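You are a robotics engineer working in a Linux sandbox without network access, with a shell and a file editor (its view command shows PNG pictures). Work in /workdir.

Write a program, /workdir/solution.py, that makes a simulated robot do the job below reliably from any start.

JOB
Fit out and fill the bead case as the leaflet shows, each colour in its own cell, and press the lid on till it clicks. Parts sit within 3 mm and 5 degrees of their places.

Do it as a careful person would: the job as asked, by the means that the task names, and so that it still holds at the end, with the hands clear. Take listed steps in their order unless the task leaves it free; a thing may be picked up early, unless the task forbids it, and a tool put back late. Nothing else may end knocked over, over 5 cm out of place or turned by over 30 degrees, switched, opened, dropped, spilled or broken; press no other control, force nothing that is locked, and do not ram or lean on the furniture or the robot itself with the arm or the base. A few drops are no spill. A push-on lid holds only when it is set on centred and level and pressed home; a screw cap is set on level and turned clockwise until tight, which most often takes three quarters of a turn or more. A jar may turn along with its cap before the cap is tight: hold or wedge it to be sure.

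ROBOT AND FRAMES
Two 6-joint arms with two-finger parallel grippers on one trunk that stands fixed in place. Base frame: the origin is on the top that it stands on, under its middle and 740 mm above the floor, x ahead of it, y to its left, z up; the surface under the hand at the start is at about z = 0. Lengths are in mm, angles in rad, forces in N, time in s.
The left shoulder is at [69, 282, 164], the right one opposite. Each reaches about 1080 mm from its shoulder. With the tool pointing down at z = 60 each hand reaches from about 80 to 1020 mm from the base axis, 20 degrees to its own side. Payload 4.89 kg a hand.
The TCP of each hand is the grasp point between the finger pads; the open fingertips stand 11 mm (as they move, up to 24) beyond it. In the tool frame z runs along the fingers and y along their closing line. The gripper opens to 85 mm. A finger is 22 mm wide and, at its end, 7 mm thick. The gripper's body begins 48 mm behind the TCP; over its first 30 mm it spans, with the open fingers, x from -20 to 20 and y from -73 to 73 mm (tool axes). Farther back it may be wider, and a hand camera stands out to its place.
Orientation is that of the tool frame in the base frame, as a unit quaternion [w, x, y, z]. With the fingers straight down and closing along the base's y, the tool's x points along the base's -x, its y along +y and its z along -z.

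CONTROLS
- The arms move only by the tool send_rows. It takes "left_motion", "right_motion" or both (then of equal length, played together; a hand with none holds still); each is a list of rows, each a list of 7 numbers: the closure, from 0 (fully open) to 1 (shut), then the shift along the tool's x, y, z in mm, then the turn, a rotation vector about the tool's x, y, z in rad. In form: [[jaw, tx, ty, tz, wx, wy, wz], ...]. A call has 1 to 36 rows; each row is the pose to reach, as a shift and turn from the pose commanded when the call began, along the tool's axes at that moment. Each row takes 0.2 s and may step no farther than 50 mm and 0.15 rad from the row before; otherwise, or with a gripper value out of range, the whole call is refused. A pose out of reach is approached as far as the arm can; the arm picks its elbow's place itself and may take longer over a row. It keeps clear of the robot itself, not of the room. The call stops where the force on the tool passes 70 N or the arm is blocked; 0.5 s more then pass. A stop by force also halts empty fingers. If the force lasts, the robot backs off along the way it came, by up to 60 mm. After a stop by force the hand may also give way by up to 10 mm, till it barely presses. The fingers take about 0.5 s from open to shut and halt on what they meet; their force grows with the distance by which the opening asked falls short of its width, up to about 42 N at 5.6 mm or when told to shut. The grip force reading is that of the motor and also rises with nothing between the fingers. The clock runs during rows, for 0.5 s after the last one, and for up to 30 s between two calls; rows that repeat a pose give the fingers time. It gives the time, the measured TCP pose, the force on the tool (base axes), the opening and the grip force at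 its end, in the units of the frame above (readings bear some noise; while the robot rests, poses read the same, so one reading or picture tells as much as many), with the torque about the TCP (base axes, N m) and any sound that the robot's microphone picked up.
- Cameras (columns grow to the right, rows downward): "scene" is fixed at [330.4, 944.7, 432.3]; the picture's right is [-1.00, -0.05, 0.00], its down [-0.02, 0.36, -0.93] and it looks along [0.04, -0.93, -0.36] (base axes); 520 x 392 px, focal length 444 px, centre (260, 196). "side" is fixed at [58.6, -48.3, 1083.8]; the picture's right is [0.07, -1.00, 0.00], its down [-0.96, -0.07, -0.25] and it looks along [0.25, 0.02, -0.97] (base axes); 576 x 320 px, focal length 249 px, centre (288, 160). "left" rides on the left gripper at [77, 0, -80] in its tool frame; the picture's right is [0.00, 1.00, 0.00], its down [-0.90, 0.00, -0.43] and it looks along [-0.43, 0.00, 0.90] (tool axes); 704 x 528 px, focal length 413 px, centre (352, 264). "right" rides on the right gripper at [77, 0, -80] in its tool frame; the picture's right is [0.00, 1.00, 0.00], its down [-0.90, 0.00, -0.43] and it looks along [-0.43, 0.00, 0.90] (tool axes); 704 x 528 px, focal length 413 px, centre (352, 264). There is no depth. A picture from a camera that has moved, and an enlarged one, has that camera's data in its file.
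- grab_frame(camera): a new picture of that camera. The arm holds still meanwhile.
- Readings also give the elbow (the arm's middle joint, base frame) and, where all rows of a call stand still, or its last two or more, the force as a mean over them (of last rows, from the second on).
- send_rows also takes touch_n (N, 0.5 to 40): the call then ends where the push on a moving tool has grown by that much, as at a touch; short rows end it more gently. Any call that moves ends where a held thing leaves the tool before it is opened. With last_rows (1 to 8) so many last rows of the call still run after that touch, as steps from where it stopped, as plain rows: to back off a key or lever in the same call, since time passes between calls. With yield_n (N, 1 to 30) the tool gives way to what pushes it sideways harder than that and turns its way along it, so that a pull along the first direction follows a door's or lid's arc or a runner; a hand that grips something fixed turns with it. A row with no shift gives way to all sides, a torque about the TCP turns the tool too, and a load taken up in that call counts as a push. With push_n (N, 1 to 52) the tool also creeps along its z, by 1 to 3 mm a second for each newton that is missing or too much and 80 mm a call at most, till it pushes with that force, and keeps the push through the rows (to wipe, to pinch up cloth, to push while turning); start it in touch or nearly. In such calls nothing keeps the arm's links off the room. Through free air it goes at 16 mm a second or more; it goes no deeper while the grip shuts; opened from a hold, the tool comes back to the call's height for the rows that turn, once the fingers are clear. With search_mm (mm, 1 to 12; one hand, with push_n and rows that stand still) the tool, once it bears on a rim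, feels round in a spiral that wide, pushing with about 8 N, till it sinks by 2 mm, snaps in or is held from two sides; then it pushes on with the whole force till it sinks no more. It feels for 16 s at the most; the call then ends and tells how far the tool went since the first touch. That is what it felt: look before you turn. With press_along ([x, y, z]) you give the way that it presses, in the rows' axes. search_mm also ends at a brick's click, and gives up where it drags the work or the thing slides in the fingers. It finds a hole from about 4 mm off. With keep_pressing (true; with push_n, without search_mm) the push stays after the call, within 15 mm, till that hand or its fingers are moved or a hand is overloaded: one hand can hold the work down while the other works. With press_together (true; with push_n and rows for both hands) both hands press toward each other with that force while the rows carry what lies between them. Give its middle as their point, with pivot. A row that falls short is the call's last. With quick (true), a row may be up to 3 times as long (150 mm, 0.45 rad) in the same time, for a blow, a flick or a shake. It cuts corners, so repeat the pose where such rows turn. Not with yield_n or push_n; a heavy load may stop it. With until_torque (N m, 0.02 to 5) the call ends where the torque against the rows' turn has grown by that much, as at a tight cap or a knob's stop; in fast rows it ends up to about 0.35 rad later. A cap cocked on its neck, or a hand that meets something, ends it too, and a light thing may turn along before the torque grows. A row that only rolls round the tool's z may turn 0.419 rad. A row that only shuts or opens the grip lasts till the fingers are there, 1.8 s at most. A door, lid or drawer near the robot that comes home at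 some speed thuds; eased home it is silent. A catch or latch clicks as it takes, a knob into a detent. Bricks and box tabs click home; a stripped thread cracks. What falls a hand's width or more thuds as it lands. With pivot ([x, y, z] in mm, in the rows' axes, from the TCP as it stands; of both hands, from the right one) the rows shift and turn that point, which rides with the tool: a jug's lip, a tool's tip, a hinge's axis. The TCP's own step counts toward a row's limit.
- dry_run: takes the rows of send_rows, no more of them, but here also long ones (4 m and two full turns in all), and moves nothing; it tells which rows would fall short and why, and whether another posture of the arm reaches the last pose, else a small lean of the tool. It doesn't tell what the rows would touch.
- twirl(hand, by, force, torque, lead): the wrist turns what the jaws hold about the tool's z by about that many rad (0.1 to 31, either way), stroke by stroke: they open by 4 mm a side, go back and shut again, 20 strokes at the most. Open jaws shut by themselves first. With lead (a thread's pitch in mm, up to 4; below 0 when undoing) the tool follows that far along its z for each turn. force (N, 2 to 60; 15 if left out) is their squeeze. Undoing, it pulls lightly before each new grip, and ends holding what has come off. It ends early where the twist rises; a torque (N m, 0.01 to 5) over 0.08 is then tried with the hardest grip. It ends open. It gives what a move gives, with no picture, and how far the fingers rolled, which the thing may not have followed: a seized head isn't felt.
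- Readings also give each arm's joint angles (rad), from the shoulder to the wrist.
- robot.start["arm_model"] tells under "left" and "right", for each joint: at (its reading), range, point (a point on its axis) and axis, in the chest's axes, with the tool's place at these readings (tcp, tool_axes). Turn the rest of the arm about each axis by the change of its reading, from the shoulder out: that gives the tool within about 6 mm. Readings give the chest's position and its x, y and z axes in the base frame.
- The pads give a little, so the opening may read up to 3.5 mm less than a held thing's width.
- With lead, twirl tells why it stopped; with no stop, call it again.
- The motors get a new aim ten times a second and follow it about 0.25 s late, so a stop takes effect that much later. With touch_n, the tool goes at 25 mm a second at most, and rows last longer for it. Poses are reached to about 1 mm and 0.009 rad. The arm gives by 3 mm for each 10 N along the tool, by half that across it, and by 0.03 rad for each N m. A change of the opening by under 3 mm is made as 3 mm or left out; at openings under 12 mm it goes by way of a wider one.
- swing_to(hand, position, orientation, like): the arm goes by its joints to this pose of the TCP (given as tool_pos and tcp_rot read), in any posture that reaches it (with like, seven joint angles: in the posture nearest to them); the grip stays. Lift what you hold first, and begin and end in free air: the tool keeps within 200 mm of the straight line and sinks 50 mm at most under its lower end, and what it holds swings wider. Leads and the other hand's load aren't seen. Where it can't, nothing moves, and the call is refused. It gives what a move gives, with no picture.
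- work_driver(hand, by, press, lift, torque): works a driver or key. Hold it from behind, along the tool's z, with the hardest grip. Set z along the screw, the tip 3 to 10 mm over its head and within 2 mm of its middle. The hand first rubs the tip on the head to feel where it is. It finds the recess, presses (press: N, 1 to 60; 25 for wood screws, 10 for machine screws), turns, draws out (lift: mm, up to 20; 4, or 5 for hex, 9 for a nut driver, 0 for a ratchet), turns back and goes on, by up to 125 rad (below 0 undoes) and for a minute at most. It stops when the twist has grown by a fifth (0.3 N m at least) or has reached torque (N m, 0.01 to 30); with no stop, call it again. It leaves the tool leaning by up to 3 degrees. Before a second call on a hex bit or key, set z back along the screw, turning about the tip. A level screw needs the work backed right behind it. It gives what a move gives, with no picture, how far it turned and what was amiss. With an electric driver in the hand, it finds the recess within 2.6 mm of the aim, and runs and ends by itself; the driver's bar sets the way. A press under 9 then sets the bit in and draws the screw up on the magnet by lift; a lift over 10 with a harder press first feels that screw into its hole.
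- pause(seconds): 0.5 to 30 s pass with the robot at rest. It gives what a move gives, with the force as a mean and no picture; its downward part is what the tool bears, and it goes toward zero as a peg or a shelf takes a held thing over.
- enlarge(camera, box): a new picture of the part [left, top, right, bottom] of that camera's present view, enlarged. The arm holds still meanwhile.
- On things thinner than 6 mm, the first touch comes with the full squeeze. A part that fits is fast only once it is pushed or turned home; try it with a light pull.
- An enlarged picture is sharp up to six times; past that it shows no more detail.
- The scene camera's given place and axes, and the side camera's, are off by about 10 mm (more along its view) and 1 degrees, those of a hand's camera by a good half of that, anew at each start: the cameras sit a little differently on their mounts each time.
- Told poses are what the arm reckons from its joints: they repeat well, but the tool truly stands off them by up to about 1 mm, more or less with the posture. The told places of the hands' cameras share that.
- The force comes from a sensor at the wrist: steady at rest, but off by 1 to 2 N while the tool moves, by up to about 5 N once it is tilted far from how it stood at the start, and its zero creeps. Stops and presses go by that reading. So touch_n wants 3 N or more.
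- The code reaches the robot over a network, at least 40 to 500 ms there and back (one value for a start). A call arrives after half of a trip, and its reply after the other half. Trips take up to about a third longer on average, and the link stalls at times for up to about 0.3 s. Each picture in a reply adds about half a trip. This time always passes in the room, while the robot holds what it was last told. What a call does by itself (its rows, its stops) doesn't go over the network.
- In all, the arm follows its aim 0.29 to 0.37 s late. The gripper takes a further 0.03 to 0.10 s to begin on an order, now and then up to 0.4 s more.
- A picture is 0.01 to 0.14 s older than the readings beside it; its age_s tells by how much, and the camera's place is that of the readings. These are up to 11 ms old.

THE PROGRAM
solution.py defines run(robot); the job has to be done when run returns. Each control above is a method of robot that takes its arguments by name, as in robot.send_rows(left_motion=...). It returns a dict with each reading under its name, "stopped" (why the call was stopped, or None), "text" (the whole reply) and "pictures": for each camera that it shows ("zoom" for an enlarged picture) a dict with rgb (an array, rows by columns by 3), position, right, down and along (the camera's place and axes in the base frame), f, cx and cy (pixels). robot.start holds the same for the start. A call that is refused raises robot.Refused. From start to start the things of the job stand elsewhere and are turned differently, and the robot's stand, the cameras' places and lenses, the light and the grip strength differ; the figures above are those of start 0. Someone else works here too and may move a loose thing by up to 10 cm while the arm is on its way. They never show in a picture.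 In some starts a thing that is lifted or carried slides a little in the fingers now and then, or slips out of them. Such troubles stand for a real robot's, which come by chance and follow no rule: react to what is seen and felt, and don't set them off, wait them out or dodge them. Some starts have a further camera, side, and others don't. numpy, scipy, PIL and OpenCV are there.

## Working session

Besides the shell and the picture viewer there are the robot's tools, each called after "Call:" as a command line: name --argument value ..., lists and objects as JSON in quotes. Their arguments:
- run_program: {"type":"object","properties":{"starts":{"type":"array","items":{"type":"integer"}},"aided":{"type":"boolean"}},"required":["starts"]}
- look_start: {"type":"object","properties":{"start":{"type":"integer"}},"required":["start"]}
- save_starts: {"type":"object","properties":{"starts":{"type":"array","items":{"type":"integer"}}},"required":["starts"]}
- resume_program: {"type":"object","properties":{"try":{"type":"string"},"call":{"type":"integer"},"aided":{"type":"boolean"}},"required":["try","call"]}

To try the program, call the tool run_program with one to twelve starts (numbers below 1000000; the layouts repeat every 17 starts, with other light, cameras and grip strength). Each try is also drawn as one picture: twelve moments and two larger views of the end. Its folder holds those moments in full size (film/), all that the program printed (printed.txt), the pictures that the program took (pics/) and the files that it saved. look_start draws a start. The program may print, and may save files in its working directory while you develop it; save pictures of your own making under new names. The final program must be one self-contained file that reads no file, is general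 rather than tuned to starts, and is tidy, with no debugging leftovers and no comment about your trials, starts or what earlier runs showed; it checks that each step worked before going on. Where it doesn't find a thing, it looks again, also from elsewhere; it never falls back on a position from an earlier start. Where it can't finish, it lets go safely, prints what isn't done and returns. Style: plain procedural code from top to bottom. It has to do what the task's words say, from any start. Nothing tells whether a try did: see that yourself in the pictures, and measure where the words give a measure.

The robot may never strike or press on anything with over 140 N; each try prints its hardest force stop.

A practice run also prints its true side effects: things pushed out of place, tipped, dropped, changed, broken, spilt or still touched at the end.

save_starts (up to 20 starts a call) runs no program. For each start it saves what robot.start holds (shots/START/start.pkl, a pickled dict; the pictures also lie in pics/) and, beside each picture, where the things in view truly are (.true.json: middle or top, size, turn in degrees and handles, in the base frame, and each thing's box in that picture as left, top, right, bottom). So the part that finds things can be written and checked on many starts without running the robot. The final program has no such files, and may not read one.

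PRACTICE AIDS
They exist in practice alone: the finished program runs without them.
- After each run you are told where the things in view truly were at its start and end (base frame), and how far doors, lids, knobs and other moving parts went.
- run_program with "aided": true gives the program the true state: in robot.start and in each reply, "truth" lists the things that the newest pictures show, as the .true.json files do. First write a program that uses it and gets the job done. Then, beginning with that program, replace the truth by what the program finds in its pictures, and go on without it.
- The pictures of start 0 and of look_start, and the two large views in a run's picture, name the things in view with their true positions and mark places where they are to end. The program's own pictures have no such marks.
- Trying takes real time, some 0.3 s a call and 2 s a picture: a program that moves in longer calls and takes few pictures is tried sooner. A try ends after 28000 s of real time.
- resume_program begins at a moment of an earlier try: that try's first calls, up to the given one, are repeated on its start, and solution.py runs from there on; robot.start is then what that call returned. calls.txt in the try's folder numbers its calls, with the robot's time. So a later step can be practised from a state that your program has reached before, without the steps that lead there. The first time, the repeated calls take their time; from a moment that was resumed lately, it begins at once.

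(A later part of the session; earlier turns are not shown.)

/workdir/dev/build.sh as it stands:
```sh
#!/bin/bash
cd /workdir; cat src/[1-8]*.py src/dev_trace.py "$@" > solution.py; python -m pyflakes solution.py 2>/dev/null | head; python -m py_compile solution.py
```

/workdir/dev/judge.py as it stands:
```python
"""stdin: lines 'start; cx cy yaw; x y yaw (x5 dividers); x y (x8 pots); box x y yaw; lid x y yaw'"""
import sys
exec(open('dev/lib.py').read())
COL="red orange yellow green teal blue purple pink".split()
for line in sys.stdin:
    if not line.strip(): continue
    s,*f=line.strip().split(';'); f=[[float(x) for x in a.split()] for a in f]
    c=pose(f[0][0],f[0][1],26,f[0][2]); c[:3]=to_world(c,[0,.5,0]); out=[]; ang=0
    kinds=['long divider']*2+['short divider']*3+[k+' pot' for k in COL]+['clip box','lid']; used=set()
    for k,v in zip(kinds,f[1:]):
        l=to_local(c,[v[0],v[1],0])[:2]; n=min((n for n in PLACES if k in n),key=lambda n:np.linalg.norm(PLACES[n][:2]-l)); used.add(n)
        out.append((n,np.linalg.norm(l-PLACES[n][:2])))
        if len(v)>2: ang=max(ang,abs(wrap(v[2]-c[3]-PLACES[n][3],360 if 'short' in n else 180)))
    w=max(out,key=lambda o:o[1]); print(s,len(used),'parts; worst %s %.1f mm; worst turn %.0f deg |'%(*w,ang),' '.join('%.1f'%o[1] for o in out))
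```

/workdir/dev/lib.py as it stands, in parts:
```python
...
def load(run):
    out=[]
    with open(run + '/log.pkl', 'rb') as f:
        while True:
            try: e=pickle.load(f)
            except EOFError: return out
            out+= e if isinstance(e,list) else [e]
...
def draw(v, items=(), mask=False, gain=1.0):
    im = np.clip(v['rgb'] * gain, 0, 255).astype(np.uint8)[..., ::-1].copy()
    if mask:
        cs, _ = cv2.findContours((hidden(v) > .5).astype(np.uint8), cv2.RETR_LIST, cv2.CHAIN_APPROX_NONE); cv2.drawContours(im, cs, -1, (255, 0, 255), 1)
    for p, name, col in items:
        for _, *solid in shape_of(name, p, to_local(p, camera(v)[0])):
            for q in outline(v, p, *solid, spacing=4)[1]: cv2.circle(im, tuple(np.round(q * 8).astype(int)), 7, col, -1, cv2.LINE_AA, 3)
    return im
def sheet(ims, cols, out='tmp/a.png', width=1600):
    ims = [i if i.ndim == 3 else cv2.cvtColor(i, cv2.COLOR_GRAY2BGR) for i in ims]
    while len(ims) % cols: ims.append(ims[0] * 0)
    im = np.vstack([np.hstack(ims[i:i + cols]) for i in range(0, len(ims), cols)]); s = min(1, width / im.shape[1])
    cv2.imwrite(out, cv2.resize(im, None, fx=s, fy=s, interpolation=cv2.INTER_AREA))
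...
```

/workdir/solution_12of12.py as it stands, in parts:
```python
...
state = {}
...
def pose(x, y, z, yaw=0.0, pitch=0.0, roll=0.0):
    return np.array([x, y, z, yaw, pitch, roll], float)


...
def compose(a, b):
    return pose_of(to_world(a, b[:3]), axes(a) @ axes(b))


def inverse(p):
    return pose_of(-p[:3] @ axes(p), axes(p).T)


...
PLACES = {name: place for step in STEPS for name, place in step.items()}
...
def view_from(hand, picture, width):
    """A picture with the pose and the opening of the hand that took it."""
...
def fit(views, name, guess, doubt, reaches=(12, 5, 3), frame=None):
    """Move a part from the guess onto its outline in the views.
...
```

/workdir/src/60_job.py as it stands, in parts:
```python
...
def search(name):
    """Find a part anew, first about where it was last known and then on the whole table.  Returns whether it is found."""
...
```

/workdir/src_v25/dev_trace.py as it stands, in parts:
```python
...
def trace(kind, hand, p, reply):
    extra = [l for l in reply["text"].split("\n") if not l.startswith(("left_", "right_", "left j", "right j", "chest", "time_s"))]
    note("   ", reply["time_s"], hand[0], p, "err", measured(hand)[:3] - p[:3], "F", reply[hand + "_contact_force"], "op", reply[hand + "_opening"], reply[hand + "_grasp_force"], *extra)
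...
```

Call:
run_program --starts '[170000,170001,170002,170003,170005,170006]' --aided false

```text
start 170000: the program ran to its end; ended at 835 s after 637 calls; force stops 0; side effects: none; picture: runs/036_start170000/film.png
truly, at the start (base frame, mm): bead case middle [312.0, 92.0, 26.0], turned -90.0 degrees; long divider middle [466.0, 330.0, 19.0], turned -84.0 degrees; long divider middle [433.0, 327.0, 19.0], turned -84.0 degrees; short divider middle [334.0, 315.0, 19.0], turned -84.0 degrees; short divider middle [367.0, 319.0, 19.0], turned -84.0 degrees; short divider middle [400.0, 323.0, 19.0], turned -84.0 degrees; bead pot middle [243.0, -83.0, 21.0], turned -36.0 degrees; bead pot middle [438.0, 51.0, 21.0], turned -8.0 degrees; bead pot middle [113.0, 104.0, 21.0], turned -166.0 degrees; bead pot middle [125.0, -151.0, 21.0], turned 176.0 degrees; bead pot middle [208.0, 402.0, 21.0], turned 128.0 degrees; bead pot middle [163.0, -10.0, 21.0], turned -161.0 degrees; bead pot middle [464.0, -30.0, 21.0], turned 177.0 degrees; bead pot middle [160.0, 319.0, 21.0], turned -61.0 degrees; clip box middle [164.0, 248.0, 20.0], turned -15.0 degrees; case lid middle [393.0, -203.0, 19.0], turned -77.0 degrees
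truly, at the end (base frame, mm): bead case middle [313.0, 91.0, 26.0], turned -90.0 degrees; long divider middle [330.0, 91.0, 19.0], turned -90.0 degrees; long divider middle [279.0, 91.0, 19.0], turned -90.0 degrees; short divider middle [326.0, 46.0, 19.0], turned 0.0 degrees; short divider middle [326.0, 91.0, 19.0], turned 0.0 degrees; short divider middle [326.0, 135.0, 19.0], turned 0.0 degrees; bead pot middle [356.0, 159.0, 25.0], turned -103.0 degrees; bead pot middle [355.0, 114.0, 25.0], turned -68.0 degrees; bead pot middle [355.0, 68.0, 25.0], turned 130.0 degrees; bead pot middle [356.0, 23.0, 25.0], turned -124.0 degrees; bead pot middle [304.0, 159.0, 25.0], turned 67.0 degrees; bead pot middle [305.0, 113.0, 25.0], turned 138.0 degrees; bead pot middle [305.0, 68.0, 25.0], turned 115.0 degrees; bead pot middle [303.0, 23.0, 25.0], turned -121.0 degrees; clip box middle [258.0, 91.0, 24.0], turned -90.0 degrees; case lid middle [313.0, 91.0, 63.0], turned -90.0 degrees
The case is filled and its lid is on.

start 170001: the program ran to its end; ended at 1051 s after 690 calls; force stops 0; side effects: none; picture: runs/036_start170001/film.png
truly, at the start (base frame, mm): bead case middle [370.0, 51.0, 26.0], turned -84.0 degrees; long divider middle [451.0, 260.0, 19.0], turned -105.0 degrees; long divider middle [419.0, 268.0, 19.0], turned -105.0 degrees; short divider middle [323.0, 294.0, 19.0], turned -105.0 degrees; short divider middle [355.0, 286.0, 19.0], turned -105.0 degrees; short divider middle [387.0, 277.0, 19.0], turned -105.0 degrees; bead pot middle [161.0, -278.0, 21.0], turned -66.0 degrees; bead pot middle [494.0, -28.0, 21.0], turned 143.0 degrees; bead pot middle [359.0, 391.0, 21.0], turned -81.0 degrees; bead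 pot middle [229.0, -288.0, 21.0], turned -134.0 degrees; bead pot middle [249.0, 62.0, 21.0], turned 125.0 degrees; bead pot middle [226.0, -56.0, 21.0], turned 163.0 degrees; bead pot middle [234.0, 261.0, 21.0], turned 98.0 degrees; bead pot middle [227.0, 368.0, 21.0], turned 18.0 degrees; clip box middle [134.0, 207.0, 20.0], turned -52.0 degrees; case lid middle [418.0, -183.0, 19.0], turned -100.0 degrees
truly, at the end (base frame, mm): bead case middle [373.0, 50.0, 26.0], turned -85.0 degrees; long divider middle [390.0, 52.0, 19.0], turned -85.0 degrees; long divider middle [340.0, 46.0, 19.0], turned -85.0 degrees; short divider middle [391.0, 6.0, 19.0], turned 5.0 degrees; short divider middle [387.0, 51.0, 19.0], turned 6.0 degrees; short divider middle [383.0, 96.0, 19.0], turned 6.0 degrees; bead pot middle [411.0, 121.0, 25.0], turned 26.0 degrees; bead pot middle [413.0, 77.0, 25.0], turned 84.0 degrees; bead pot middle [418.0, 30.0, 25.0], turned -141.0 degrees; bead pot middle [423.0, -14.0, 25.0], turned -73.0 degrees; bead pot middle [360.0, 117.0, 25.0], turned 63.0 degrees; bead pot middle [363.0, 71.0, 25.0], turned 107.0 degrees; bead pot middle [367.0, 27.0, 25.0], turned 42.0 degrees; bead pot middle [372.0, -19.0, 25.0], turned -51.0 degrees; clip box middle [320.0, 45.0, 24.0], turned -85.0 degrees; case lid middle [373.0, 50.0, 63.0], turned -85.0 degrees
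The case is filled and its lid is on.

start 170002: the program ran to its end; ended at 937 s after 630 calls; force stops 0; side effects: none; picture: runs/036_start170002/film.png
truly, at the start (base frame, mm): bead case middle [302.0, 44.0, 26.0], turned -86.0 degrees; long divider middle [405.0, 282.0, 19.0], turned -93.0 degrees; long divider middle [372.0, 284.0, 19.0], turned -93.0 degrees; short divider middle [273.0, 288.0, 19.0], turned -93.0 degrees; short divider middle [306.0, 287.0, 19.0], turned -93.0 degrees; short divider middle [339.0, 285.0, 19.0], turned -93.0 degrees; bead pot middle [65.0, -209.0, 21.0], turned 81.0 degrees; bead pot middle [418.0, -19.0, 21.0], turned 86.0 degrees; bead pot middle [151.0, 315.0, 21.0], turned -163.0 degrees; bead pot middle [82.0, -270.0, 21.0], turned -3.0 degrees; bead pot middle [182.0, 102.0, 21.0], turned 113.0 degrees; bead pot middle [52.0, 164.0, 21.0], turned 68.0 degrees; bead pot middle [100.0, -36.0, 21.0], turned 113.0 degrees; bead pot middle [118.0, 100.0, 21.0], turned 153.0 degrees; clip box middle [174.0, 195.0, 20.0], turned -176.0 degrees; case lid middle [337.0, -186.0, 19.0], turned -98.0 degrees
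truly, at the end (base frame, mm): bead case middle [304.0, 44.0, 26.0], turned -87.0 degrees; long divider middle [322.0, 45.0, 19.0], turned -87.0 degrees; long divider middle [271.0, 42.0, 19.0], turned -87.0 degrees; short divider middle [321.0, 0.0, 19.0], turned 4.0 degrees; short divider middle [318.0, 45.0, 19.0], turned 4.0 degrees; short divider middle [316.0, 90.0, 19.0], turned 4.0 degrees; bead pot middle [344.0, 115.0, 25.0], turned 149.0 degrees; bead pot middle [347.0, 69.0, 25.0], turned 31.0 degrees; bead pot middle [350.0, 25.0, 25.0], turned 107.0 degrees; bead pot middle [353.0, -21.0, 25.0], turned 60.0 degrees; bead pot middle [293.0, 112.0, 25.0], turned 57.0 degrees; bead pot middle [296.0, 66.0, 25.0], turned 11.0 degrees; bead pot middle [298.0, 21.0, 25.0], turned 86.0 degrees; bead pot middle [301.0, -24.0, 25.0], turned 96.0 degrees; clip box middle [249.0, 42.0, 24.0], turned 93.0 degrees; case lid middle [305.0, 44.0, 63.0], turned -87.0 degrees
The case is filled and its lid is on.

start 170003: the program ran to its end; ended at 1108 s after 703 calls; force stops 0; side effects: none; picture: runs/036_start170003/film.png
truly, at the start (base frame, mm): bead case middle [347.0, -24.0, 26.0], turned 83.0 degrees; long divider middle [439.0, 236.0, 19.0], turned -114.0 degrees; long divider middle [409.0, 250.0, 19.0], turned -114.0 degrees; short divider middle [319.0, 290.0, 19.0], turned -114.0 degrees; short divider middle [349.0, 277.0, 19.0], turned -114.0 degrees; short divider middle [379.0, 263.0, 19.0], turned -114.0 degrees; bead pot middle [470.0, -123.0, 21.0], turned 92.0 degrees; bead pot middle [131.0, 47.0, 21.0], turned 26.0 degrees; bead pot middle [147.0, 303.0, 21.0], turned 97.0 degrees; bead pot middle [473.0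, -11.0, 21.0], turned 91.0 degrees; bead pot middle [136.0, 135.0, 21.0], turned -152.0 degrees; bead pot middle [216.0, -308.0, 21.0], turned 152.0 degrees; bead pot middle [204.0, 28.0, 21.0], turned 81.0 degrees; bead pot middle [208.0, 279.0, 21.0], turned 2.0 degrees; clip box middle [150.0, -95.0, 20.0], turned 75.0 degrees; case lid middle [388.0, -324.0, 19.0], turned -90.0 degrees
truly, at the end (base frame, mm): bead case middle [346.0, -26.0, 26.0], turned 83.0 degrees; long divider middle [329.0, -24.0, 19.0], turned -97.0 degrees; long divider middle [380.0, -30.0, 19.0], turned -97.0 degrees; short divider middle [338.0, 20.0, 19.0], turned 174.0 degrees; short divider middle [333.0, -24.0, 19.0], turned 173.0 degrees; short divider middle [328.0, -69.0, 19.0], turned 174.0 degrees; bead pot middle [296.0, -88.0, 25.0], turned 145.0 degrees; bead pot middle [301.0, -43.0, 25.0], turned 77.0 degrees; bead pot middle [306.0, 1.0, 25.0], turned 27.0 degrees; bead pot middle [311.0, 47.0, 25.0], turned 27.0 degrees; bead pot middle [345.0, -93.0, 25.0], turned 138.0 degrees; bead pot middle [352.0, -49.0, 25.0], turned -154.0 degrees; bead pot middle [357.0, -4.0, 25.0], turned 137.0 degrees; bead pot middle [361.0, 40.0, 25.0], turned -65.0 degrees; clip box middle [400.0, -32.0, 24.0], turned 83.0 degrees; case lid middle [345.0, -26.0, 63.0], turned -97.0 degrees
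The case is filled and its lid is on.

start 170005: the program ran to its end; ended at 872 s after 642 calls; force stops 0; side effects: none; picture: runs/036_start170005/film.png
truly, at the start (base frame, mm): bead case middle [271.0, 49.0, 26.0], turned -88.0 degrees; long divider middle [397.0, 315.0, 19.0], turned -92.0 degrees; long divider middle [364.0, 316.0, 19.0], turned -92.0 degrees; short divider middle [265.0, 319.0, 19.0], turned -92.0 degrees; short divider middle [298.0, 318.0, 19.0], turned -92.0 degrees; short divider middle [331.0, 317.0, 19.0], turned -92.0 degrees; bead pot middle [78.0, -157.0, 21.0], turned -91.0 degrees; bead pot middle [336.0, -92.0, 21.0], turned -5.0 degrees; bead pot middle [150.0, 240.0, 21.0], turned 93.0 degrees; bead pot middle [143.0, -70.0, 21.0], turned 109.0 degrees; bead pot middle [67.0, 280.0, 21.0], turned 88.0 degrees; bead pot middle [269.0, -171.0, 21.0], turned -56.0 degrees; bead pot middle [398.0, 116.0, 21.0], turned -112.0 degrees; bead pot middle [473.0, 388.0, 21.0], turned 148.0 degrees; clip box middle [135.0, 60.0, 20.0], turned 112.0 degrees; case lid middle [302.0, -319.0, 19.0], turned 177.0 degrees
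truly, at the end (base frame, mm): bead case middle [272.0, 49.0, 26.0], turned -88.0 degrees; long divider middle [289.0, 49.0, 19.0], turned -88.0 degrees; long divider middle [238.0, 47.0, 19.0], turned -88.0 degrees; short divider middle [287.0, 4.0, 19.0], turned 2.0 degrees; short divider middle [285.0, 49.0, 19.0], turned 3.0 degrees; short divider middle [283.0, 95.0, 19.0], turned 3.0 degrees; bead pot middle [311.0, 117.0, 25.0], turned -29.0 degrees; bead pot middle [313.0, 72.0, 25.0], turned 59.0 degrees; bead pot middle [315.0, 29.0, 25.0], turned 36.0 degrees; bead pot middle [317.0, -17.0, 25.0], turned 171.0 degrees; bead pot middle [261.0, 117.0, 25.0], turned 14.0 degrees; bead pot middle [263.0, 70.0, 25.0], turned 10.0 degrees; bead pot middle [264.0, 27.0, 25.0], turned -179.0 degrees; bead pot middle [268.0, -20.0, 25.0], turned 76.0 degrees; clip box middle [218.0, 47.0, 24.0], turned 92.0 degrees; case lid middle [272.0, 49.0, 63.0], turned -88.0 degrees
The case is filled and its lid is on.

start 170006: the program ran to its end; ended at 1148 s after 620 calls; force stops 0; side effects: none; picture: runs/036_start170006/film.png
truly, at the start (base frame, mm): bead case middle [346.0, 95.0, 26.0], turned -89.0 degrees; long divider middle [440.0, 296.0, 19.0], turned -106.0 degrees; long divider middle [409.0, 305.0, 19.0], turned -106.0 degrees; short divider middle [313.0, 332.0, 19.0], turned -106.0 degrees; short divider middle [345.0, 323.0, 19.0], turned -106.0 degrees; short divider middle [377.0, 314.0, 19.0], turned -106.0 degrees; bead pot middle [145.0, -143.0, 21.0], turned 123.0 degrees; bead pot middle [482.0, 98.0, 21.0], turned -153.0 degrees; bead pot middle [276.0, -108.0, 21.0], turned 179.0 degrees; bead pot middle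 [156.0, -250.0, 21.0], turned -87.0 degrees; bead pot middle [190.0, 314.0, 21.0], turned 156.0 degrees; bead pot middle [471.0, 170.0, 21.0], turned 36.0 degrees; bead pot middle [390.0, -74.0, 21.0], turned 27.0 degrees; bead pot middle [252.0, 435.0, 21.0], turned -114.0 degrees; clip box middle [159.0, 65.0, 20.0], turned -44.0 degrees; case lid middle [395.0, -252.0, 19.0], turned -85.0 degrees
truly, at the end (base frame, mm): bead case middle [347.0, 94.0, 26.0], turned -89.0 degrees; long divider middle [364.0, 95.0, 19.0], turned -89.0 degrees; long divider middle [313.0, 94.0, 19.0], turned -89.0 degrees; short divider middle [361.0, 50.0, 19.0], turned 1.0 degrees; short divider middle [360.0, 95.0, 19.0], turned 1.0 degrees; short divider middle [359.0, 140.0, 19.0], turned 1.0 degrees; bead pot middle [389.0, 164.0, 25.0], turned 97.0 degrees; bead pot middle [388.0, 118.0, 25.0], turned 148.0 degrees; bead pot middle [389.0, 73.0, 25.0], turned 123.0 degrees; bead pot middle [391.0, 28.0, 25.0], turned -28.0 degrees; bead pot middle [337.0, 162.0, 25.0], turned 80.0 degrees; bead pot middle [338.0, 117.0, 25.0], turned -33.0 degrees; bead pot middle [340.0, 72.0, 25.0], turned -30.0 degrees; bead pot middle [341.0, 27.0, 25.0], turned 157.0 degrees; clip box middle [293.0, 93.0, 24.0], turned -89.0 degrees; case lid middle [347.0, 94.0, 63.0], turned -89.0 degrees
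The case is filled and its lid is on.
```

```bash
cd /workdir; python dev/judge.py <<'E' | cut -d'|' -f1
170000;313 91 -90;330 91 -90;279 91 -90;326 46 0;326 91 0;326 135 0;356 159;355 114;355 68;356 23;304 159;305 113;305 68;303 23;258 91 -90;313 91 -90
170001;373 50 -85;390 52 -85;340 46 -85;391 6 5;387 51 6;383 96 6;411 121;413 77;418 30;423 -14;360 117;363 71;367 27;372 -19;320 45 -85;373 50 -85
170002;304 44 -87;322 45 -87;271 42 -87;321 0 4;318 45 4;316 90 4;344 115;347 69;350 25;353 -21;293 112;296 66;298 21;301 -24;249 42 93;305 44 -87
170003;346 -26 83;329 -24 -97;380 -30 -97;338 20 174;333 -24 173;328 -69 174;296 -88;301 -43;306 1;311 47;345 -93;352 -49;357 -4;361 40;400 -32 83;345 -26 -97
170005;272 49 -88;289 49 -88;238 47 -88;287 4 2;285 49 3;283 95 3;311 117;313 72;315 29;317 -17;261 117;263 70;264 27;268 -20;218 47 92;272 49 -88
170006;347 94 -89;364 95 -89;313 94 -89;361 50 1;360 95 1;359 140 1;389 164;388 118;389 73;391 28;337 162;338 117;340 72;341 27;293 93 -89;347 94 -89
E
grep -H "^SITS clip box" runs/02[5-9]*/trace.txt runs/03[01]*/trace.txt | sed 's/runs.//; s/.trace.txt:SITS clip box//' | cut -c1-130
```

```text
170000 15 parts; worst pink pot 2.0 mm; worst turn 0 deg 
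170001 15 parts; worst orange pot 1.4 mm; worst turn 1 deg 
170002 15 parts; worst green pot 2.2 mm; worst turn 1 deg 
170003 15 parts; worst teal pot 1.4 mm; worst turn 1 deg 
170005 15 parts; worst red pot 2.2 mm; worst turn 1 deg 
170006 15 parts; worst orange pot 2.0 mm; worst turn 0 deg 
025_start40 [-0.2, -0.3, 0.0, 0.3, -0.0, 0.0] 0.83 | true [0.1, 0.1, 0.0] yaw 1.0 tilt 0
025_start41 [0.5, -0.2, 0.0, -0.0, -0.0, 0.0] 0.85 | true [0.4, 0.5, 0.0] yaw 0.0 tilt 0
025_start42 [-0.3, -0.6, 0.0, 0.0, -0.0, 0.0] 0.82 | true [-0.2, -1.3, 0.0] yaw 0.0 tilt 0
025_start43 [-0.1, -0.1, 0.0, 0.6, -0.0, 0.0] 0.81 | true [-0.8, 0.0, 0.0] yaw 1.0 tilt 0
025_start48 [-0.2, 0.4, 0.0, 0.4, -0.0, 0.0] 0.87 | true [-0.2, -0.0, 0.0] yaw 0.0 tilt 0
025_start50 [0.2, -0.1, 0.0, -0.2, -0.0, 0.0] 0.82 | true [-0.9, 0.1, 0.0] yaw 0.0 tilt 0
028_start74 [0.7, -0.3, 0.0, -0.3, -0.0, 0.0] 0.85 | true [1.1, 0.1, 0.0] yaw 0.0 tilt 0
028_start75 [0.9, 0.4, 0.0, 0.1, -0.0, 0.0] 0.88 | true [0.4, 0.5, 0.0] yaw 0.0 tilt 0
028_start76 [-0.5, 0.3, 0.0, 0.1, -0.0, 0.0] 0.81 | true [-0.4, -0.4, 0.0] yaw 0.0 tilt 0
028_start77 [0.9, 0.4, 0.0, 0.1, -0.0, 0.0] 0.81 | true [0.2, -0.0, 0.0] yaw 0.0 tilt 0
028_start78 [1.1, -0.8, 0.0, -0.0, -0.0, 0.0] 0.85 | true [1.1, 0.0, 0.0] yaw 0.0 tilt 0
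028_start79 [-0.4, 0.0, 0.0, -0.0, -0.0, 0.0] 0.83 | true [-0.7, 1.0, 0.0] yaw 0.0 tilt 0
029_start80 [-0.2, -0.2, 0.0, -0.6, -0.0, 0.0] 0.85 | true [-0.1, 0.1, 0.0] yaw 0.0 tilt 0
029_start81 [0.5, -1.0, 0.0, -0.0, -0.0, 0.0] 0.85 | true [0.9, -0.9, 0.0] yaw 0.0 tilt 0
029_start82 [1.1, -0.4, 0.0, -0.2, -0.0, 0.0] 0.8 | true [0.7, -0.0, 0.0] yaw 0.0 tilt 0
029_start83 [-0.2, 0.2, 0.0, -0.3, -0.0, 0.0] 0.86 | true [-0.1, 0.1, 0.0] yaw 0.0 tilt 0
029_start84 [-0.5, 0.6, 0.0, 0.2, -0.0, 0.0] 0.86 | true [0.1, 0.1, 0.0] yaw 0.0 tilt 0
029_start95 [0.2, 0.0, 0.0, 0.1, -0.0, 0.0] 0.87 | true [0.1, 0.1, 0.0] yaw 0.0 tilt 0
030_start85 [-0.2, -0.2, 0.0, -0.0, -0.0, 0.0] 0.8 | true [0.0, 0.1, 0.0] yaw 0.0 tilt 0
030_start86 [1.0, 0.3, 0.0, 0.1, -0.0, 0.0] 0.87 | true [0.4, 0.8, 0.0] yaw 0.0 tilt 0
030_start89 [1.1, 0.1, 0.0, 0.1, -0.0, 0.0] 0.84 | true [1.9, 0.1, 0.0] yaw 1.0 tilt 0
030_start90 [-0.4, 0.3, 0.0, -0.2, -0.0, 0.0] 0.86 | true [0.1, 1.1, 0.0] yaw 0.0 tilt 0
031_start86 [0.8, -0.1, 0.0, -0.2, -0.0, 0.0] 0.91 | true [0.4, 0.8, 0.0] yaw 0.0 tilt 0
031_start88 [-0.3, -0.3, 0.0, 0.4, -0.0, 0.0] 0.86 | true [-0.4, -0.4, 0.0] yaw 1.0 tilt 0
031_start90 [0.4, 0.2, 0.0, 0.2, -0.0, 0.0] 0.85 | true [0.2, 1.0, 0.0] yaw 0.0 tilt 0
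031_start91 [0.1, 0.5, 0.0, -0.1, -0.0, 0.0] 0.83 | true [1.1, 0.1, 0.0] yaw 0.0 tilt 0
031_start92 [-0.1, -0.6, 0.0, -0.3, -0.0, 0.0] 0.84 | true [0.5, -0.5, 0.0] yaw 0.0 tilt 0
```

```bash
cd /workdir; cp solution.py solution_final_18of18.py; dev/build.sh; tail -3 solution.py
```

```text
    except Exception:
        traceback.print_exc(); note(traceback.format_exc())
    import resource, time; note("RSS", resource.getrusage(0).ru_maxrss // 1000, "CPU", time.process_time())
```

Call:
run_program --starts '[5077,2119]' --aided true

```text
start 5077: the program ran to its end; ended at 847 s after 640 calls; force stops 0; side effects: none; picture: runs/037_start5077/film.png
truly, at the start (base frame, mm): bead case middle [313.0, -1.0, 26.0], turned -86.0 degrees; long divider middle [456.0, 204.0, 19.0], turned -87.0 degrees; long divider middle [423.0, 202.0, 19.0], turned -87.0 degrees; short divider middle [324.0, 198.0, 19.0], turned -87.0 degrees; short divider middle [357.0, 200.0, 19.0], turned -87.0 degrees; short divider middle [390.0, 201.0, 19.0], turned -87.0 degrees; bead pot middle [182.0, 40.0, 21.0], turned 126.0 degrees; bead pot middle [448.0, -68.0, 21.0], turned 40.0 degrees; bead pot middle [173.0, 150.0, 21.0], turned 114.0 degrees; bead pot middle [232.0, -301.0, 21.0], turned 77.0 degrees; bead pot middle [136.0, -32.0, 21.0], turned -117.0 degrees; bead pot middle [404.0, -178.0, 21.0], turned -100.0 degrees; bead pot middle [470.0, 368.0, 21.0], turned -145.0 degrees; bead pot middle [299.0, 306.0, 21.0], turned -161.0 degrees; clip box middle [152.0, -158.0, 20.0], turned 162.0 degrees; case lid middle [468.0, -361.0, 19.0], turned 172.0 degrees
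truly, at the end (base frame, mm): bead case middle [314.0, 0.0, 26.0], turned -86.0 degrees; long divider middle [331.0, 1.0, 19.0], turned -86.0 degrees; long divider middle [280.0, -2.0, 19.0], turned -86.0 degrees; short divider middle [330.0, -45.0, 19.0], turned 4.0 degrees; short divider middle [327.0, 1.0, 19.0], turned 4.0 degrees; short divider middle [324.0, 45.0, 19.0], turned 4.0 degrees; bead pot middle [352.0, 70.0, 25.0], turned 63.0 degrees; bead pot middle [354.0, 25.0, 25.0], turned -12.0 degrees; bead pot middle [357.0, -20.0, 25.0], turned 60.0 degrees; bead pot middle [361.0, -65.0, 25.0], turned 144.0 degrees; bead pot middle [301.0, 66.0, 25.0], turned -47.0 degrees; bead pot middle [304.0, 22.0, 25.0], turned -34.0 degrees; bead pot middle [308.0, -23.0, 25.0], turned 159.0 degrees; bead pot middle [311.0, -69.0, 25.0], turned 143.0 degrees; clip box middle [260.0, -3.0, 24.0], turned -86.0 degrees; case lid middle [314.0, 0.0, 63.0], turned -86.0 degrees
The case is filled and its lid is on.

start 2119: the program ran to its end; ended at 900 s after 629 calls; force stops 0; side effects: none; picture: runs/037_start2119/film.png
truly, at the start (base frame, mm): bead case middle [313.0, -1.0, 26.0], turned -86.0 degrees; long divider middle [456.0, 204.0, 19.0], turned -87.0 degrees; long divider middle [423.0, 202.0, 19.0], turned -87.0 degrees; short divider middle [324.0, 198.0, 19.0], turned -87.0 degrees; short divider middle [357.0, 200.0, 19.0], turned -87.0 degrees; short divider middle [390.0, 201.0, 19.0], turned -87.0 degrees; bead pot middle [182.0, 40.0, 21.0], turned 126.0 degrees; bead pot middle [448.0, -68.0, 21.0], turned 40.0 degrees; bead pot middle [173.0, 150.0, 21.0], turned 114.0 degrees; bead pot middle [232.0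, -301.0, 21.0], turned 77.0 degrees; bead pot middle [136.0, -32.0, 21.0], turned -117.0 degrees; bead pot middle [404.0, -178.0, 21.0], turned -100.0 degrees; bead pot middle [470.0, 368.0, 21.0], turned -145.0 degrees; bead pot middle [299.0, 306.0, 21.0], turned -161.0 degrees; clip box middle [152.0, -158.0, 20.0], turned 162.0 degrees; case lid middle [468.0, -361.0, 19.0], turned 172.0 degrees
truly, at the end (base frame, mm): bead case middle [312.0, -4.0, 26.0], turned -87.0 degrees; long divider middle [330.0, -3.0, 19.0], turned -87.0 degrees; long divider middle [279.0, -6.0, 19.0], turned -87.0 degrees; short divider middle [329.0, -49.0, 19.0], turned 3.0 degrees; short divider middle [327.0, -4.0, 19.0], turned 3.0 degrees; short divider middle [324.0, 41.0, 19.0], turned 3.0 degrees; bead pot middle [353.0, 65.0, 25.0], turned 68.0 degrees; bead pot middle [355.0, 21.0, 25.0], turned -12.0 degrees; bead pot middle [357.0, -23.0, 25.0], turned 59.0 degrees; bead pot middle [361.0, -70.0, 25.0], turned 142.0 degrees; bead pot middle [300.0, 62.0, 25.0], turned -53.0 degrees; bead pot middle [304.0, 17.0, 25.0], turned -36.0 degrees; bead pot middle [306.0, -27.0, 25.0], turned 158.0 degrees; bead pot middle [308.0, -74.0, 25.0], turned 143.0 degrees; clip box middle [258.0, -9.0, 24.0], turned -87.0 degrees; case lid middle [313.0, -4.0, 63.0], turned -87.0 degrees
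The case is filled and its lid is on.
```

```bash
cd /workdir; cp solution_final_18of18.py solution.py; sed -n 1,60p dev/lib.py | cut -c1-200; ls runs/035_start5077/pics/*.png | tail -9 | tr '\n' ' '; grep "^SITS" runs/037_start5077/trace.txt | tail -10 | cut -c1-120
```

```text
import pickle, glob, os, sys, time
import numpy as np
np.set_printoptions(suppress=True, precision=2, linewidth=170)
os.chdir('/workdir')
for f in sorted(glob.glob('src/[0-8]*.py')): exec(compile(open(f).read(), f, 'exec'))
def note(*a): pass
def trace(*a): pass
RUNS = sorted(glob.glob('runs/01[12]_start*'), key=lambda d: int(d.split('start')[1]))
def load(run):
    out=[]
    with open(run + '/log.pkl', 'rb') as f:
        while True:
            try: e=pickle.load(f)
            except EOFError: return out
            out+= e if isinstance(e,list) else [e]
def V(l):
    pic = dict(l['pic'], rgb=cv2.imdecode(l['png'], 1)[..., ::-1]); h = l['hand']
    v = view_from(h, pic, l['read'][h + '_opening']); v['tag'] = l['tag']
    t = l['truth']; v['truth'] = (t['things'] if isinstance(t, dict) else t) or []
    return v
def T(v, name): return [t for t in v['truth'] if t['name'] == name]
def TP(t): return pose(*t['centre'], t['yaw'])
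def near(v, name, p): return min(T(v, name), key=lambda t: np.linalg.norm(np.array(t['centre']) - p[:3]))
def setup(run):
    state['mount'] = {h: np.zeros(6) for h in HANDS}
    if os.path.exists(run + '/cal.pkl'): state.update(pickle.load(open(run + '/cal.pkl', 'rb')))
    return load(run)
def draw(v, items=(), mask=False, gain=1.0):
    im = np.clip(v['rgb'] * gain, 0, 255).astype(np.uint8)[..., ::-1].copy()
    if mask:
        cs, _ = cv2.findContours((hidden(v) > .5).astype(np.uint8), cv2.RETR_LIST, cv2.CHAIN_APPROX_NONE); cv2.drawContours(im, cs, -1, (255, 0, 255), 1)
    for p, name, col in items:
        for _, *solid in shape_of(name, p, to_local(p, camera(v)[0])):
            for q in outline(v, p, *solid, spacing=4)[1]: cv2.circle(im, tuple(np.round(q * 8).astype(int)), 7, col, -1, cv2.LINE_AA, 3)
    return im
def sheet(ims, cols, out='tmp/a.png', width=1600):
    ims = [i if i.ndim == 3 else cv2.cvtColor(i, cv2.COLOR_GRAY2BGR) for i in ims]
    while len(ims) % cols: ims.append(ims[0] * 0)
    im = np.vstack([np.hstack(ims[i:i + cols]) for i in range(0, len(ims), cols)]); s = min(1, width / im.shape[1])
    cv2.imwrite(out, cv2.resize(im, None, fx=s, fy=s, interpolation=cv2.INTER_AREA))
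def setup(run):
    L = load(run); state['mount'] = {h: np.zeros(6) for h in HANDS}; state['gain'] = {}
    for h in HANDS: balance([V(l) for l in L if l['tag'] == 'survey' and l['hand'] == h])
    if os.path.exists(run + '/cal.pkl'): state.update(pickle.load(open(run + '/cal.pkl', 'rb')))
    return L
def pick(L, tag, k=0): return V([l for l in L if l['tag'].startswith(tag)][k])
def gray(m): return (np.clip(m, 0, 1) * 255).astype(np.uint8)
NAMES={'bead case':'case','case lid':'lid'}
def things(v):
    out=[];pots=T(v,'bead pot')
    for t in v['truth']:
        if t['name']=='bead pot':
            if len(pots)==8: out.append((list(CAPS)[pots.index(t)]+' pot',t))
        elif t['name'] in('bead case','case lid','long divider','short divider','clip box'): out.append((NAMES.get(t['name'],t['name']),t))
    return out
def err(name,p,t):
    q=TP(t); 
    if 'pot' in name: q[3]=p[3]
    return np.r_[to_local(q,p[:3]),wrap(p[3]-q[3],180),p[4],p[5]]
def stats(S):
runs/035_start5077/pics/602_left.png runs/035_start5077/pics/613_right.png runs/035_start5077/pics/615_right.png runs/035_start5077/pics/623_right.png runs/035_start5077/pics/632_right.png runs/035_start5077/pics/638_right.png runs/035_start5077/pics/640_right.png runs/035_start5077/pics/649_right.png runs/035_start5077/pics/663_right.png SITS yellow pot [0.6, -1.6, 0.0, -0.0, -0.0, 0.0] 0.84 | true [0.5, -0.8, 0.0] yaw -34.0 tilt 0
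SITS green pot [-1.1, -5.1, -0.1, -0.0, -0.0, 0.0] 0.76 | true [-0.9, -4.9, 0.0] yaw 48.0 tilt 0
SITS green pot [-0.9, -2.5, -0.0, 0.0, -0.0, 0.0] 0.69 | true [-0.6, -1.9, 0.0] yaw 49.0 tilt 0
SITS green pot [-1.0, -1.0, -0.4, -0.0, -0.0, 0.0] 0.76 | true [-0.6, -0.9, 0.0] yaw 50.0 tilt 0
SITS teal pot [0.6, -0.1, 1.0, -0.0, -0.0, 0.0] 0.93 | true [0.0, 0.7, 0.0] yaw 38.0 tilt 0
SITS blue pot [0.0, -0.3, 1.1, -0.0, -0.0, 0.0] 0.93 | true [-1.1, 0.6, 0.0] yaw 52.0 tilt 0
SITS purple pot [-0.9, 0.4, 0.8, -0.0, -0.0, 0.0] 0.98 | true [-1.0, 0.5, 0.0] yaw 65.0 tilt 0
SITS pink pot [0.4, 0.3, 1.2, -0.0, -0.0, 0.0] 0.95 | true [0.9, 0.2, 0.0] yaw 49.0 tilt 0
SITS clip box [-0.6, 0.1, 0.0, -0.2, -0.0, 0.0] 0.82 | true [-1.8, 0.1, 0.0] yaw 0.0 tilt 0
SITS lid [-1.2, 0.0, 0.0, 0.2, -0.0, 0.0] 0.84 | true [-0.0, -0.5, 0.0] yaw 0.0 tilt 0
```

```bash
cd /workdir; cat > tmp/m.py <<'E'
import json
exec(open('dev/lib.py').read())
def vv(f,w=60):
    j=json.load(open(f[:-4]+'.json')); j={k:np.array(v) if isinstance(v,list) else v for k,v in j.items()}
    j['rgb']=cv2.imread(f)[...,::-1]; return view_from('left' if 'left' in f else 'right',j,w)
ims=[]
for s,c,name in (('5077',pose(313.5,-1,26,-86.3),'clip box'),('2119',pose(314.5,-4,26,-86.6),'pink pot')):
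    state.update(pickle.load(open(f'runs/037_start{s}/cal.pkl','rb')))
    fs=sorted(glob.glob(f'runs/035_start{s}/pics/*.png'))
    for f in ([fs[-5]] if s=='5077' else [fs[-9],fs[-5]]):
        v=vv(f); cc,sup=fit([v],'case',c,(4,4,0,2,0,0),(14,5,3))
        g=compose(cc,PLACES[name]); p,s2=fit([v],name,g,(6,6,2,0,0,0) if 'pot' in name else (3,3,0,2,0,0),(12,5,3))
        print(f,cc,round(sup,2),name,compose(inverse(g),p),round(s2,2))
        im=draw(v,[(cc,'case',(0,255,0)),(g,name,(0,0,255))]); ims.append(im)
sheet(ims,2,width=1400)
E
python tmp/m.py
```

```text
runs/035_start5077/pics/632_right.png [312.38  -0.49  26.   -86.56  -0.     0.  ] 1.0 clip box [-1.88  0.45  0.    0.35 -0.    0.  ] 0.82
runs/035_start2119/pics/563_left.png [315.93  -2.03  26.   -86.6   -0.     0.  ] 1.0 pink pot [ 0.25  0.88  1.48  0.   -0.    0.  ] 0.93
runs/035_start2119/pics/590_right.png [317.35  -1.85  26.   -86.56  -0.     0.  ] 0.98 pink pot [ 0.89  0.92  0.92 -0.   -0.    0.  ] 0.94
```

View /workdir/tmp/a.png

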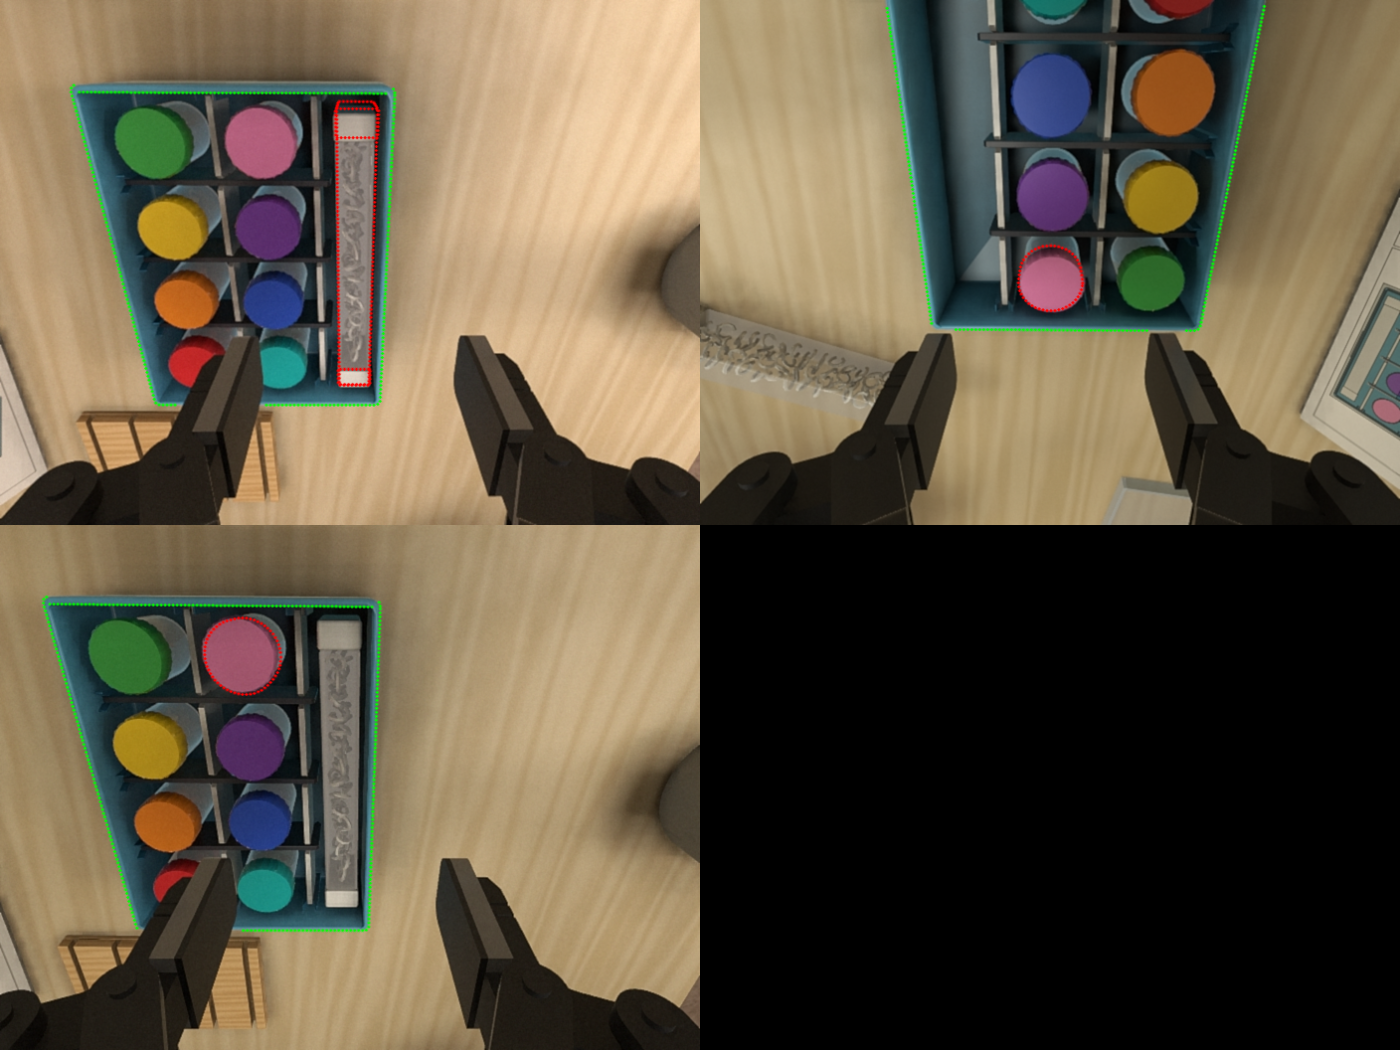

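```bash
cd /workdir; python - <<'E'
import glob,re,numpy as np,collections
big=[];n=collections.Counter()
for f in sorted(glob.glob('runs/0[23]*/trace.txt')):
    name=None
    for l in open(f):
        if l.startswith('== '): name=l[3:].strip()
        if l.startswith('in hand'):
            t=re.search(r'true \[(.*?)\]',l); k=re.sub(r' \d|^\w+ (?=pot)','',name); n[k]+=1
            if t:
                e=np.array(eval(t.group(1)))
                if 2.6<np.abs(e).max()<30 and ('box' in k or 'lid' in k or 'pot' in k or abs(e[0])>2.6): big.append((f.split('/')[1],name,l[8:].strip()[:120]))
print(n,len(big))
for b in big[-45:]: print(*b)
E
```

```text
Counter({'pot': 474, 'short divider': 202, 'long divider': 143, 'lid': 96, 'clip box': 82}) 24
021_start29 short divider 1 [0.0, 0.0, 0.0] [0.0, 0.0, 0.0] 0.0 | true [-3.2, -0.3, -13.3] yaw -0.4 tilt 4
021_start29 short divider 1 [0.0, 0.0, 0.0] [0.0, 0.0, 0.0] 0.0 | true [-3.3, -0.7, -13.7] yaw 0.2 tilt 5
021_start29 short divider 1 [0.0, 0.0, 0.0] [0.0, 0.0, 0.0] 0.0 | true [-2.9, -0.0, -13.6] yaw -0.3 tilt 5
021_start29 short divider 3 [1.7, 0.2, -1.8] [-0.1, -3.0, 0.0] 0.42 | true [3.2, -0.2, -8.2] yaw 0.1 tilt 12
021_start29 short divider 3 [2.5, -0.3, -1.1] [-0.2, -2.8, 0.0] 0.3 | true [3.2, 0.2, -8.5] yaw -0.3 tilt 15
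021_start29 short divider 3 [0.1, -0.2, -5.0] [0.3, -1.0, 0.0] 0.43 | true [4.2, -0.3, -9.4] yaw -0.3 tilt 17
021_start29 short divider 3 [0.1, -0.3, -5.1] [0.1, -1.2, 0.0] 0.29 | true [4.7, -0.4, -10.0] yaw -0.3 tilt 20
021_start29 short divider 3 [-1.2, 0.4, -6.2] [-0.0, 1.3, 0.0] 0.65 | true [-5.0, 0.0, -11.1] yaw 0.4 tilt 24
021_start29 short divider 3 [0.1, 0.5, -5.9] [-0.2, 1.1, 0.0] 0.45 | true [-6.6, -0.3, -13.7] yaw 0.4 tilt 28
021_start29 short divider 3 [0.1, 0.3, -6.0] [0.1, 1.0, 0.0] 0.56 | true [-7.2, -0.3, -15.3] yaw -0.3 tilt 30
021_start29 short divider 3 [0.1, 0.3, -5.9] [0.0, 1.0, 0.0] 0.52 | true [-6.9, 0.2, -14.7] yaw 0.1 tilt 30
021_start29 short divider 3 [0.7, 0.1, -4.7] [0.4, -1.5, 0.0] 0.5 | true [7.0, -0.1, -15.5] yaw -0.7 tilt 30
021_start31 purple pot [0.8, -0.7, -3.1] [0.0, 0.0, 0.0] 0.94 | true [1.2, -1.1, -3.4] yaw 70.6 tilt 0
023_start35 purple pot [-0.8, -0.9, -2.9] [0.0, 0.0, 0.0] 0.98 | true [-0.8, 0.6, -3.4] yaw -86.2 tilt 0
023_start37 lid [1.5, 1.8, -8.3] [0.4, -2.3, 0.0] 0.61 | true [1.4, 0.3, -6.1] yaw -0.4 tilt 0
023_start44 teal pot [0.4, 0.4, -4.9] [0.0, 0.0, 0.0] 0.96 | true [1.4, -1.2, -4.0] yaw 71.5 tilt 0
030_start85 short divider 1 [-0.1, 1.4, -1.8] [0.1, -0.2, 0.0] 0.91 | true [-17.7, -0.3, 0.4] yaw 0.6 tilt 0
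030_start85 short divider 1 [0.3, 1.1, -1.5] [0.1, -0.2, 0.0] 0.9 | true [-17.5, -0.2, 0.5] yaw 0.3 tilt 0
030_start87 short divider 1 [0.4, 0.8, -1.1] [0.1, -0.4, 0.0] 0.86 | true [-3.2, -0.0, 0.8] yaw -0.2 tilt 0
030_start88 short divider 3 [0.0, 0.3, -2.7] [-0.1, 0.3, 0.0] 0.66 | true [-15.7, -0.6, -0.6] yaw 0.2 tilt 0
030_start90 lid [0.5, 0.1, -0.1] [0.7, -1.6, 0.0] 0.71 | true [-0.7, -3.0, 0.3] yaw -0.5 tilt 15
031_start90 short divider 2 [2.2, 0.9, -0.7] [-0.3, -0.4, 0.0] 0.92 | true [3.0, 0.2, 0.1] yaw -0.7 tilt 0
031_start92 short divider 3 [-0.0, 0.9, -1.8] [0.1, 0.3, 0.0] 0.55 | true [-21.5, -0.5, -0.5] yaw 0.1 tilt 0
037_start2119 clip box [-2.5, -1.9, -1.2] [0.1, -2.0, 0.0] 0.73 | true [2.8, -0.4, 0.5] yaw -0.2 tilt 0
```

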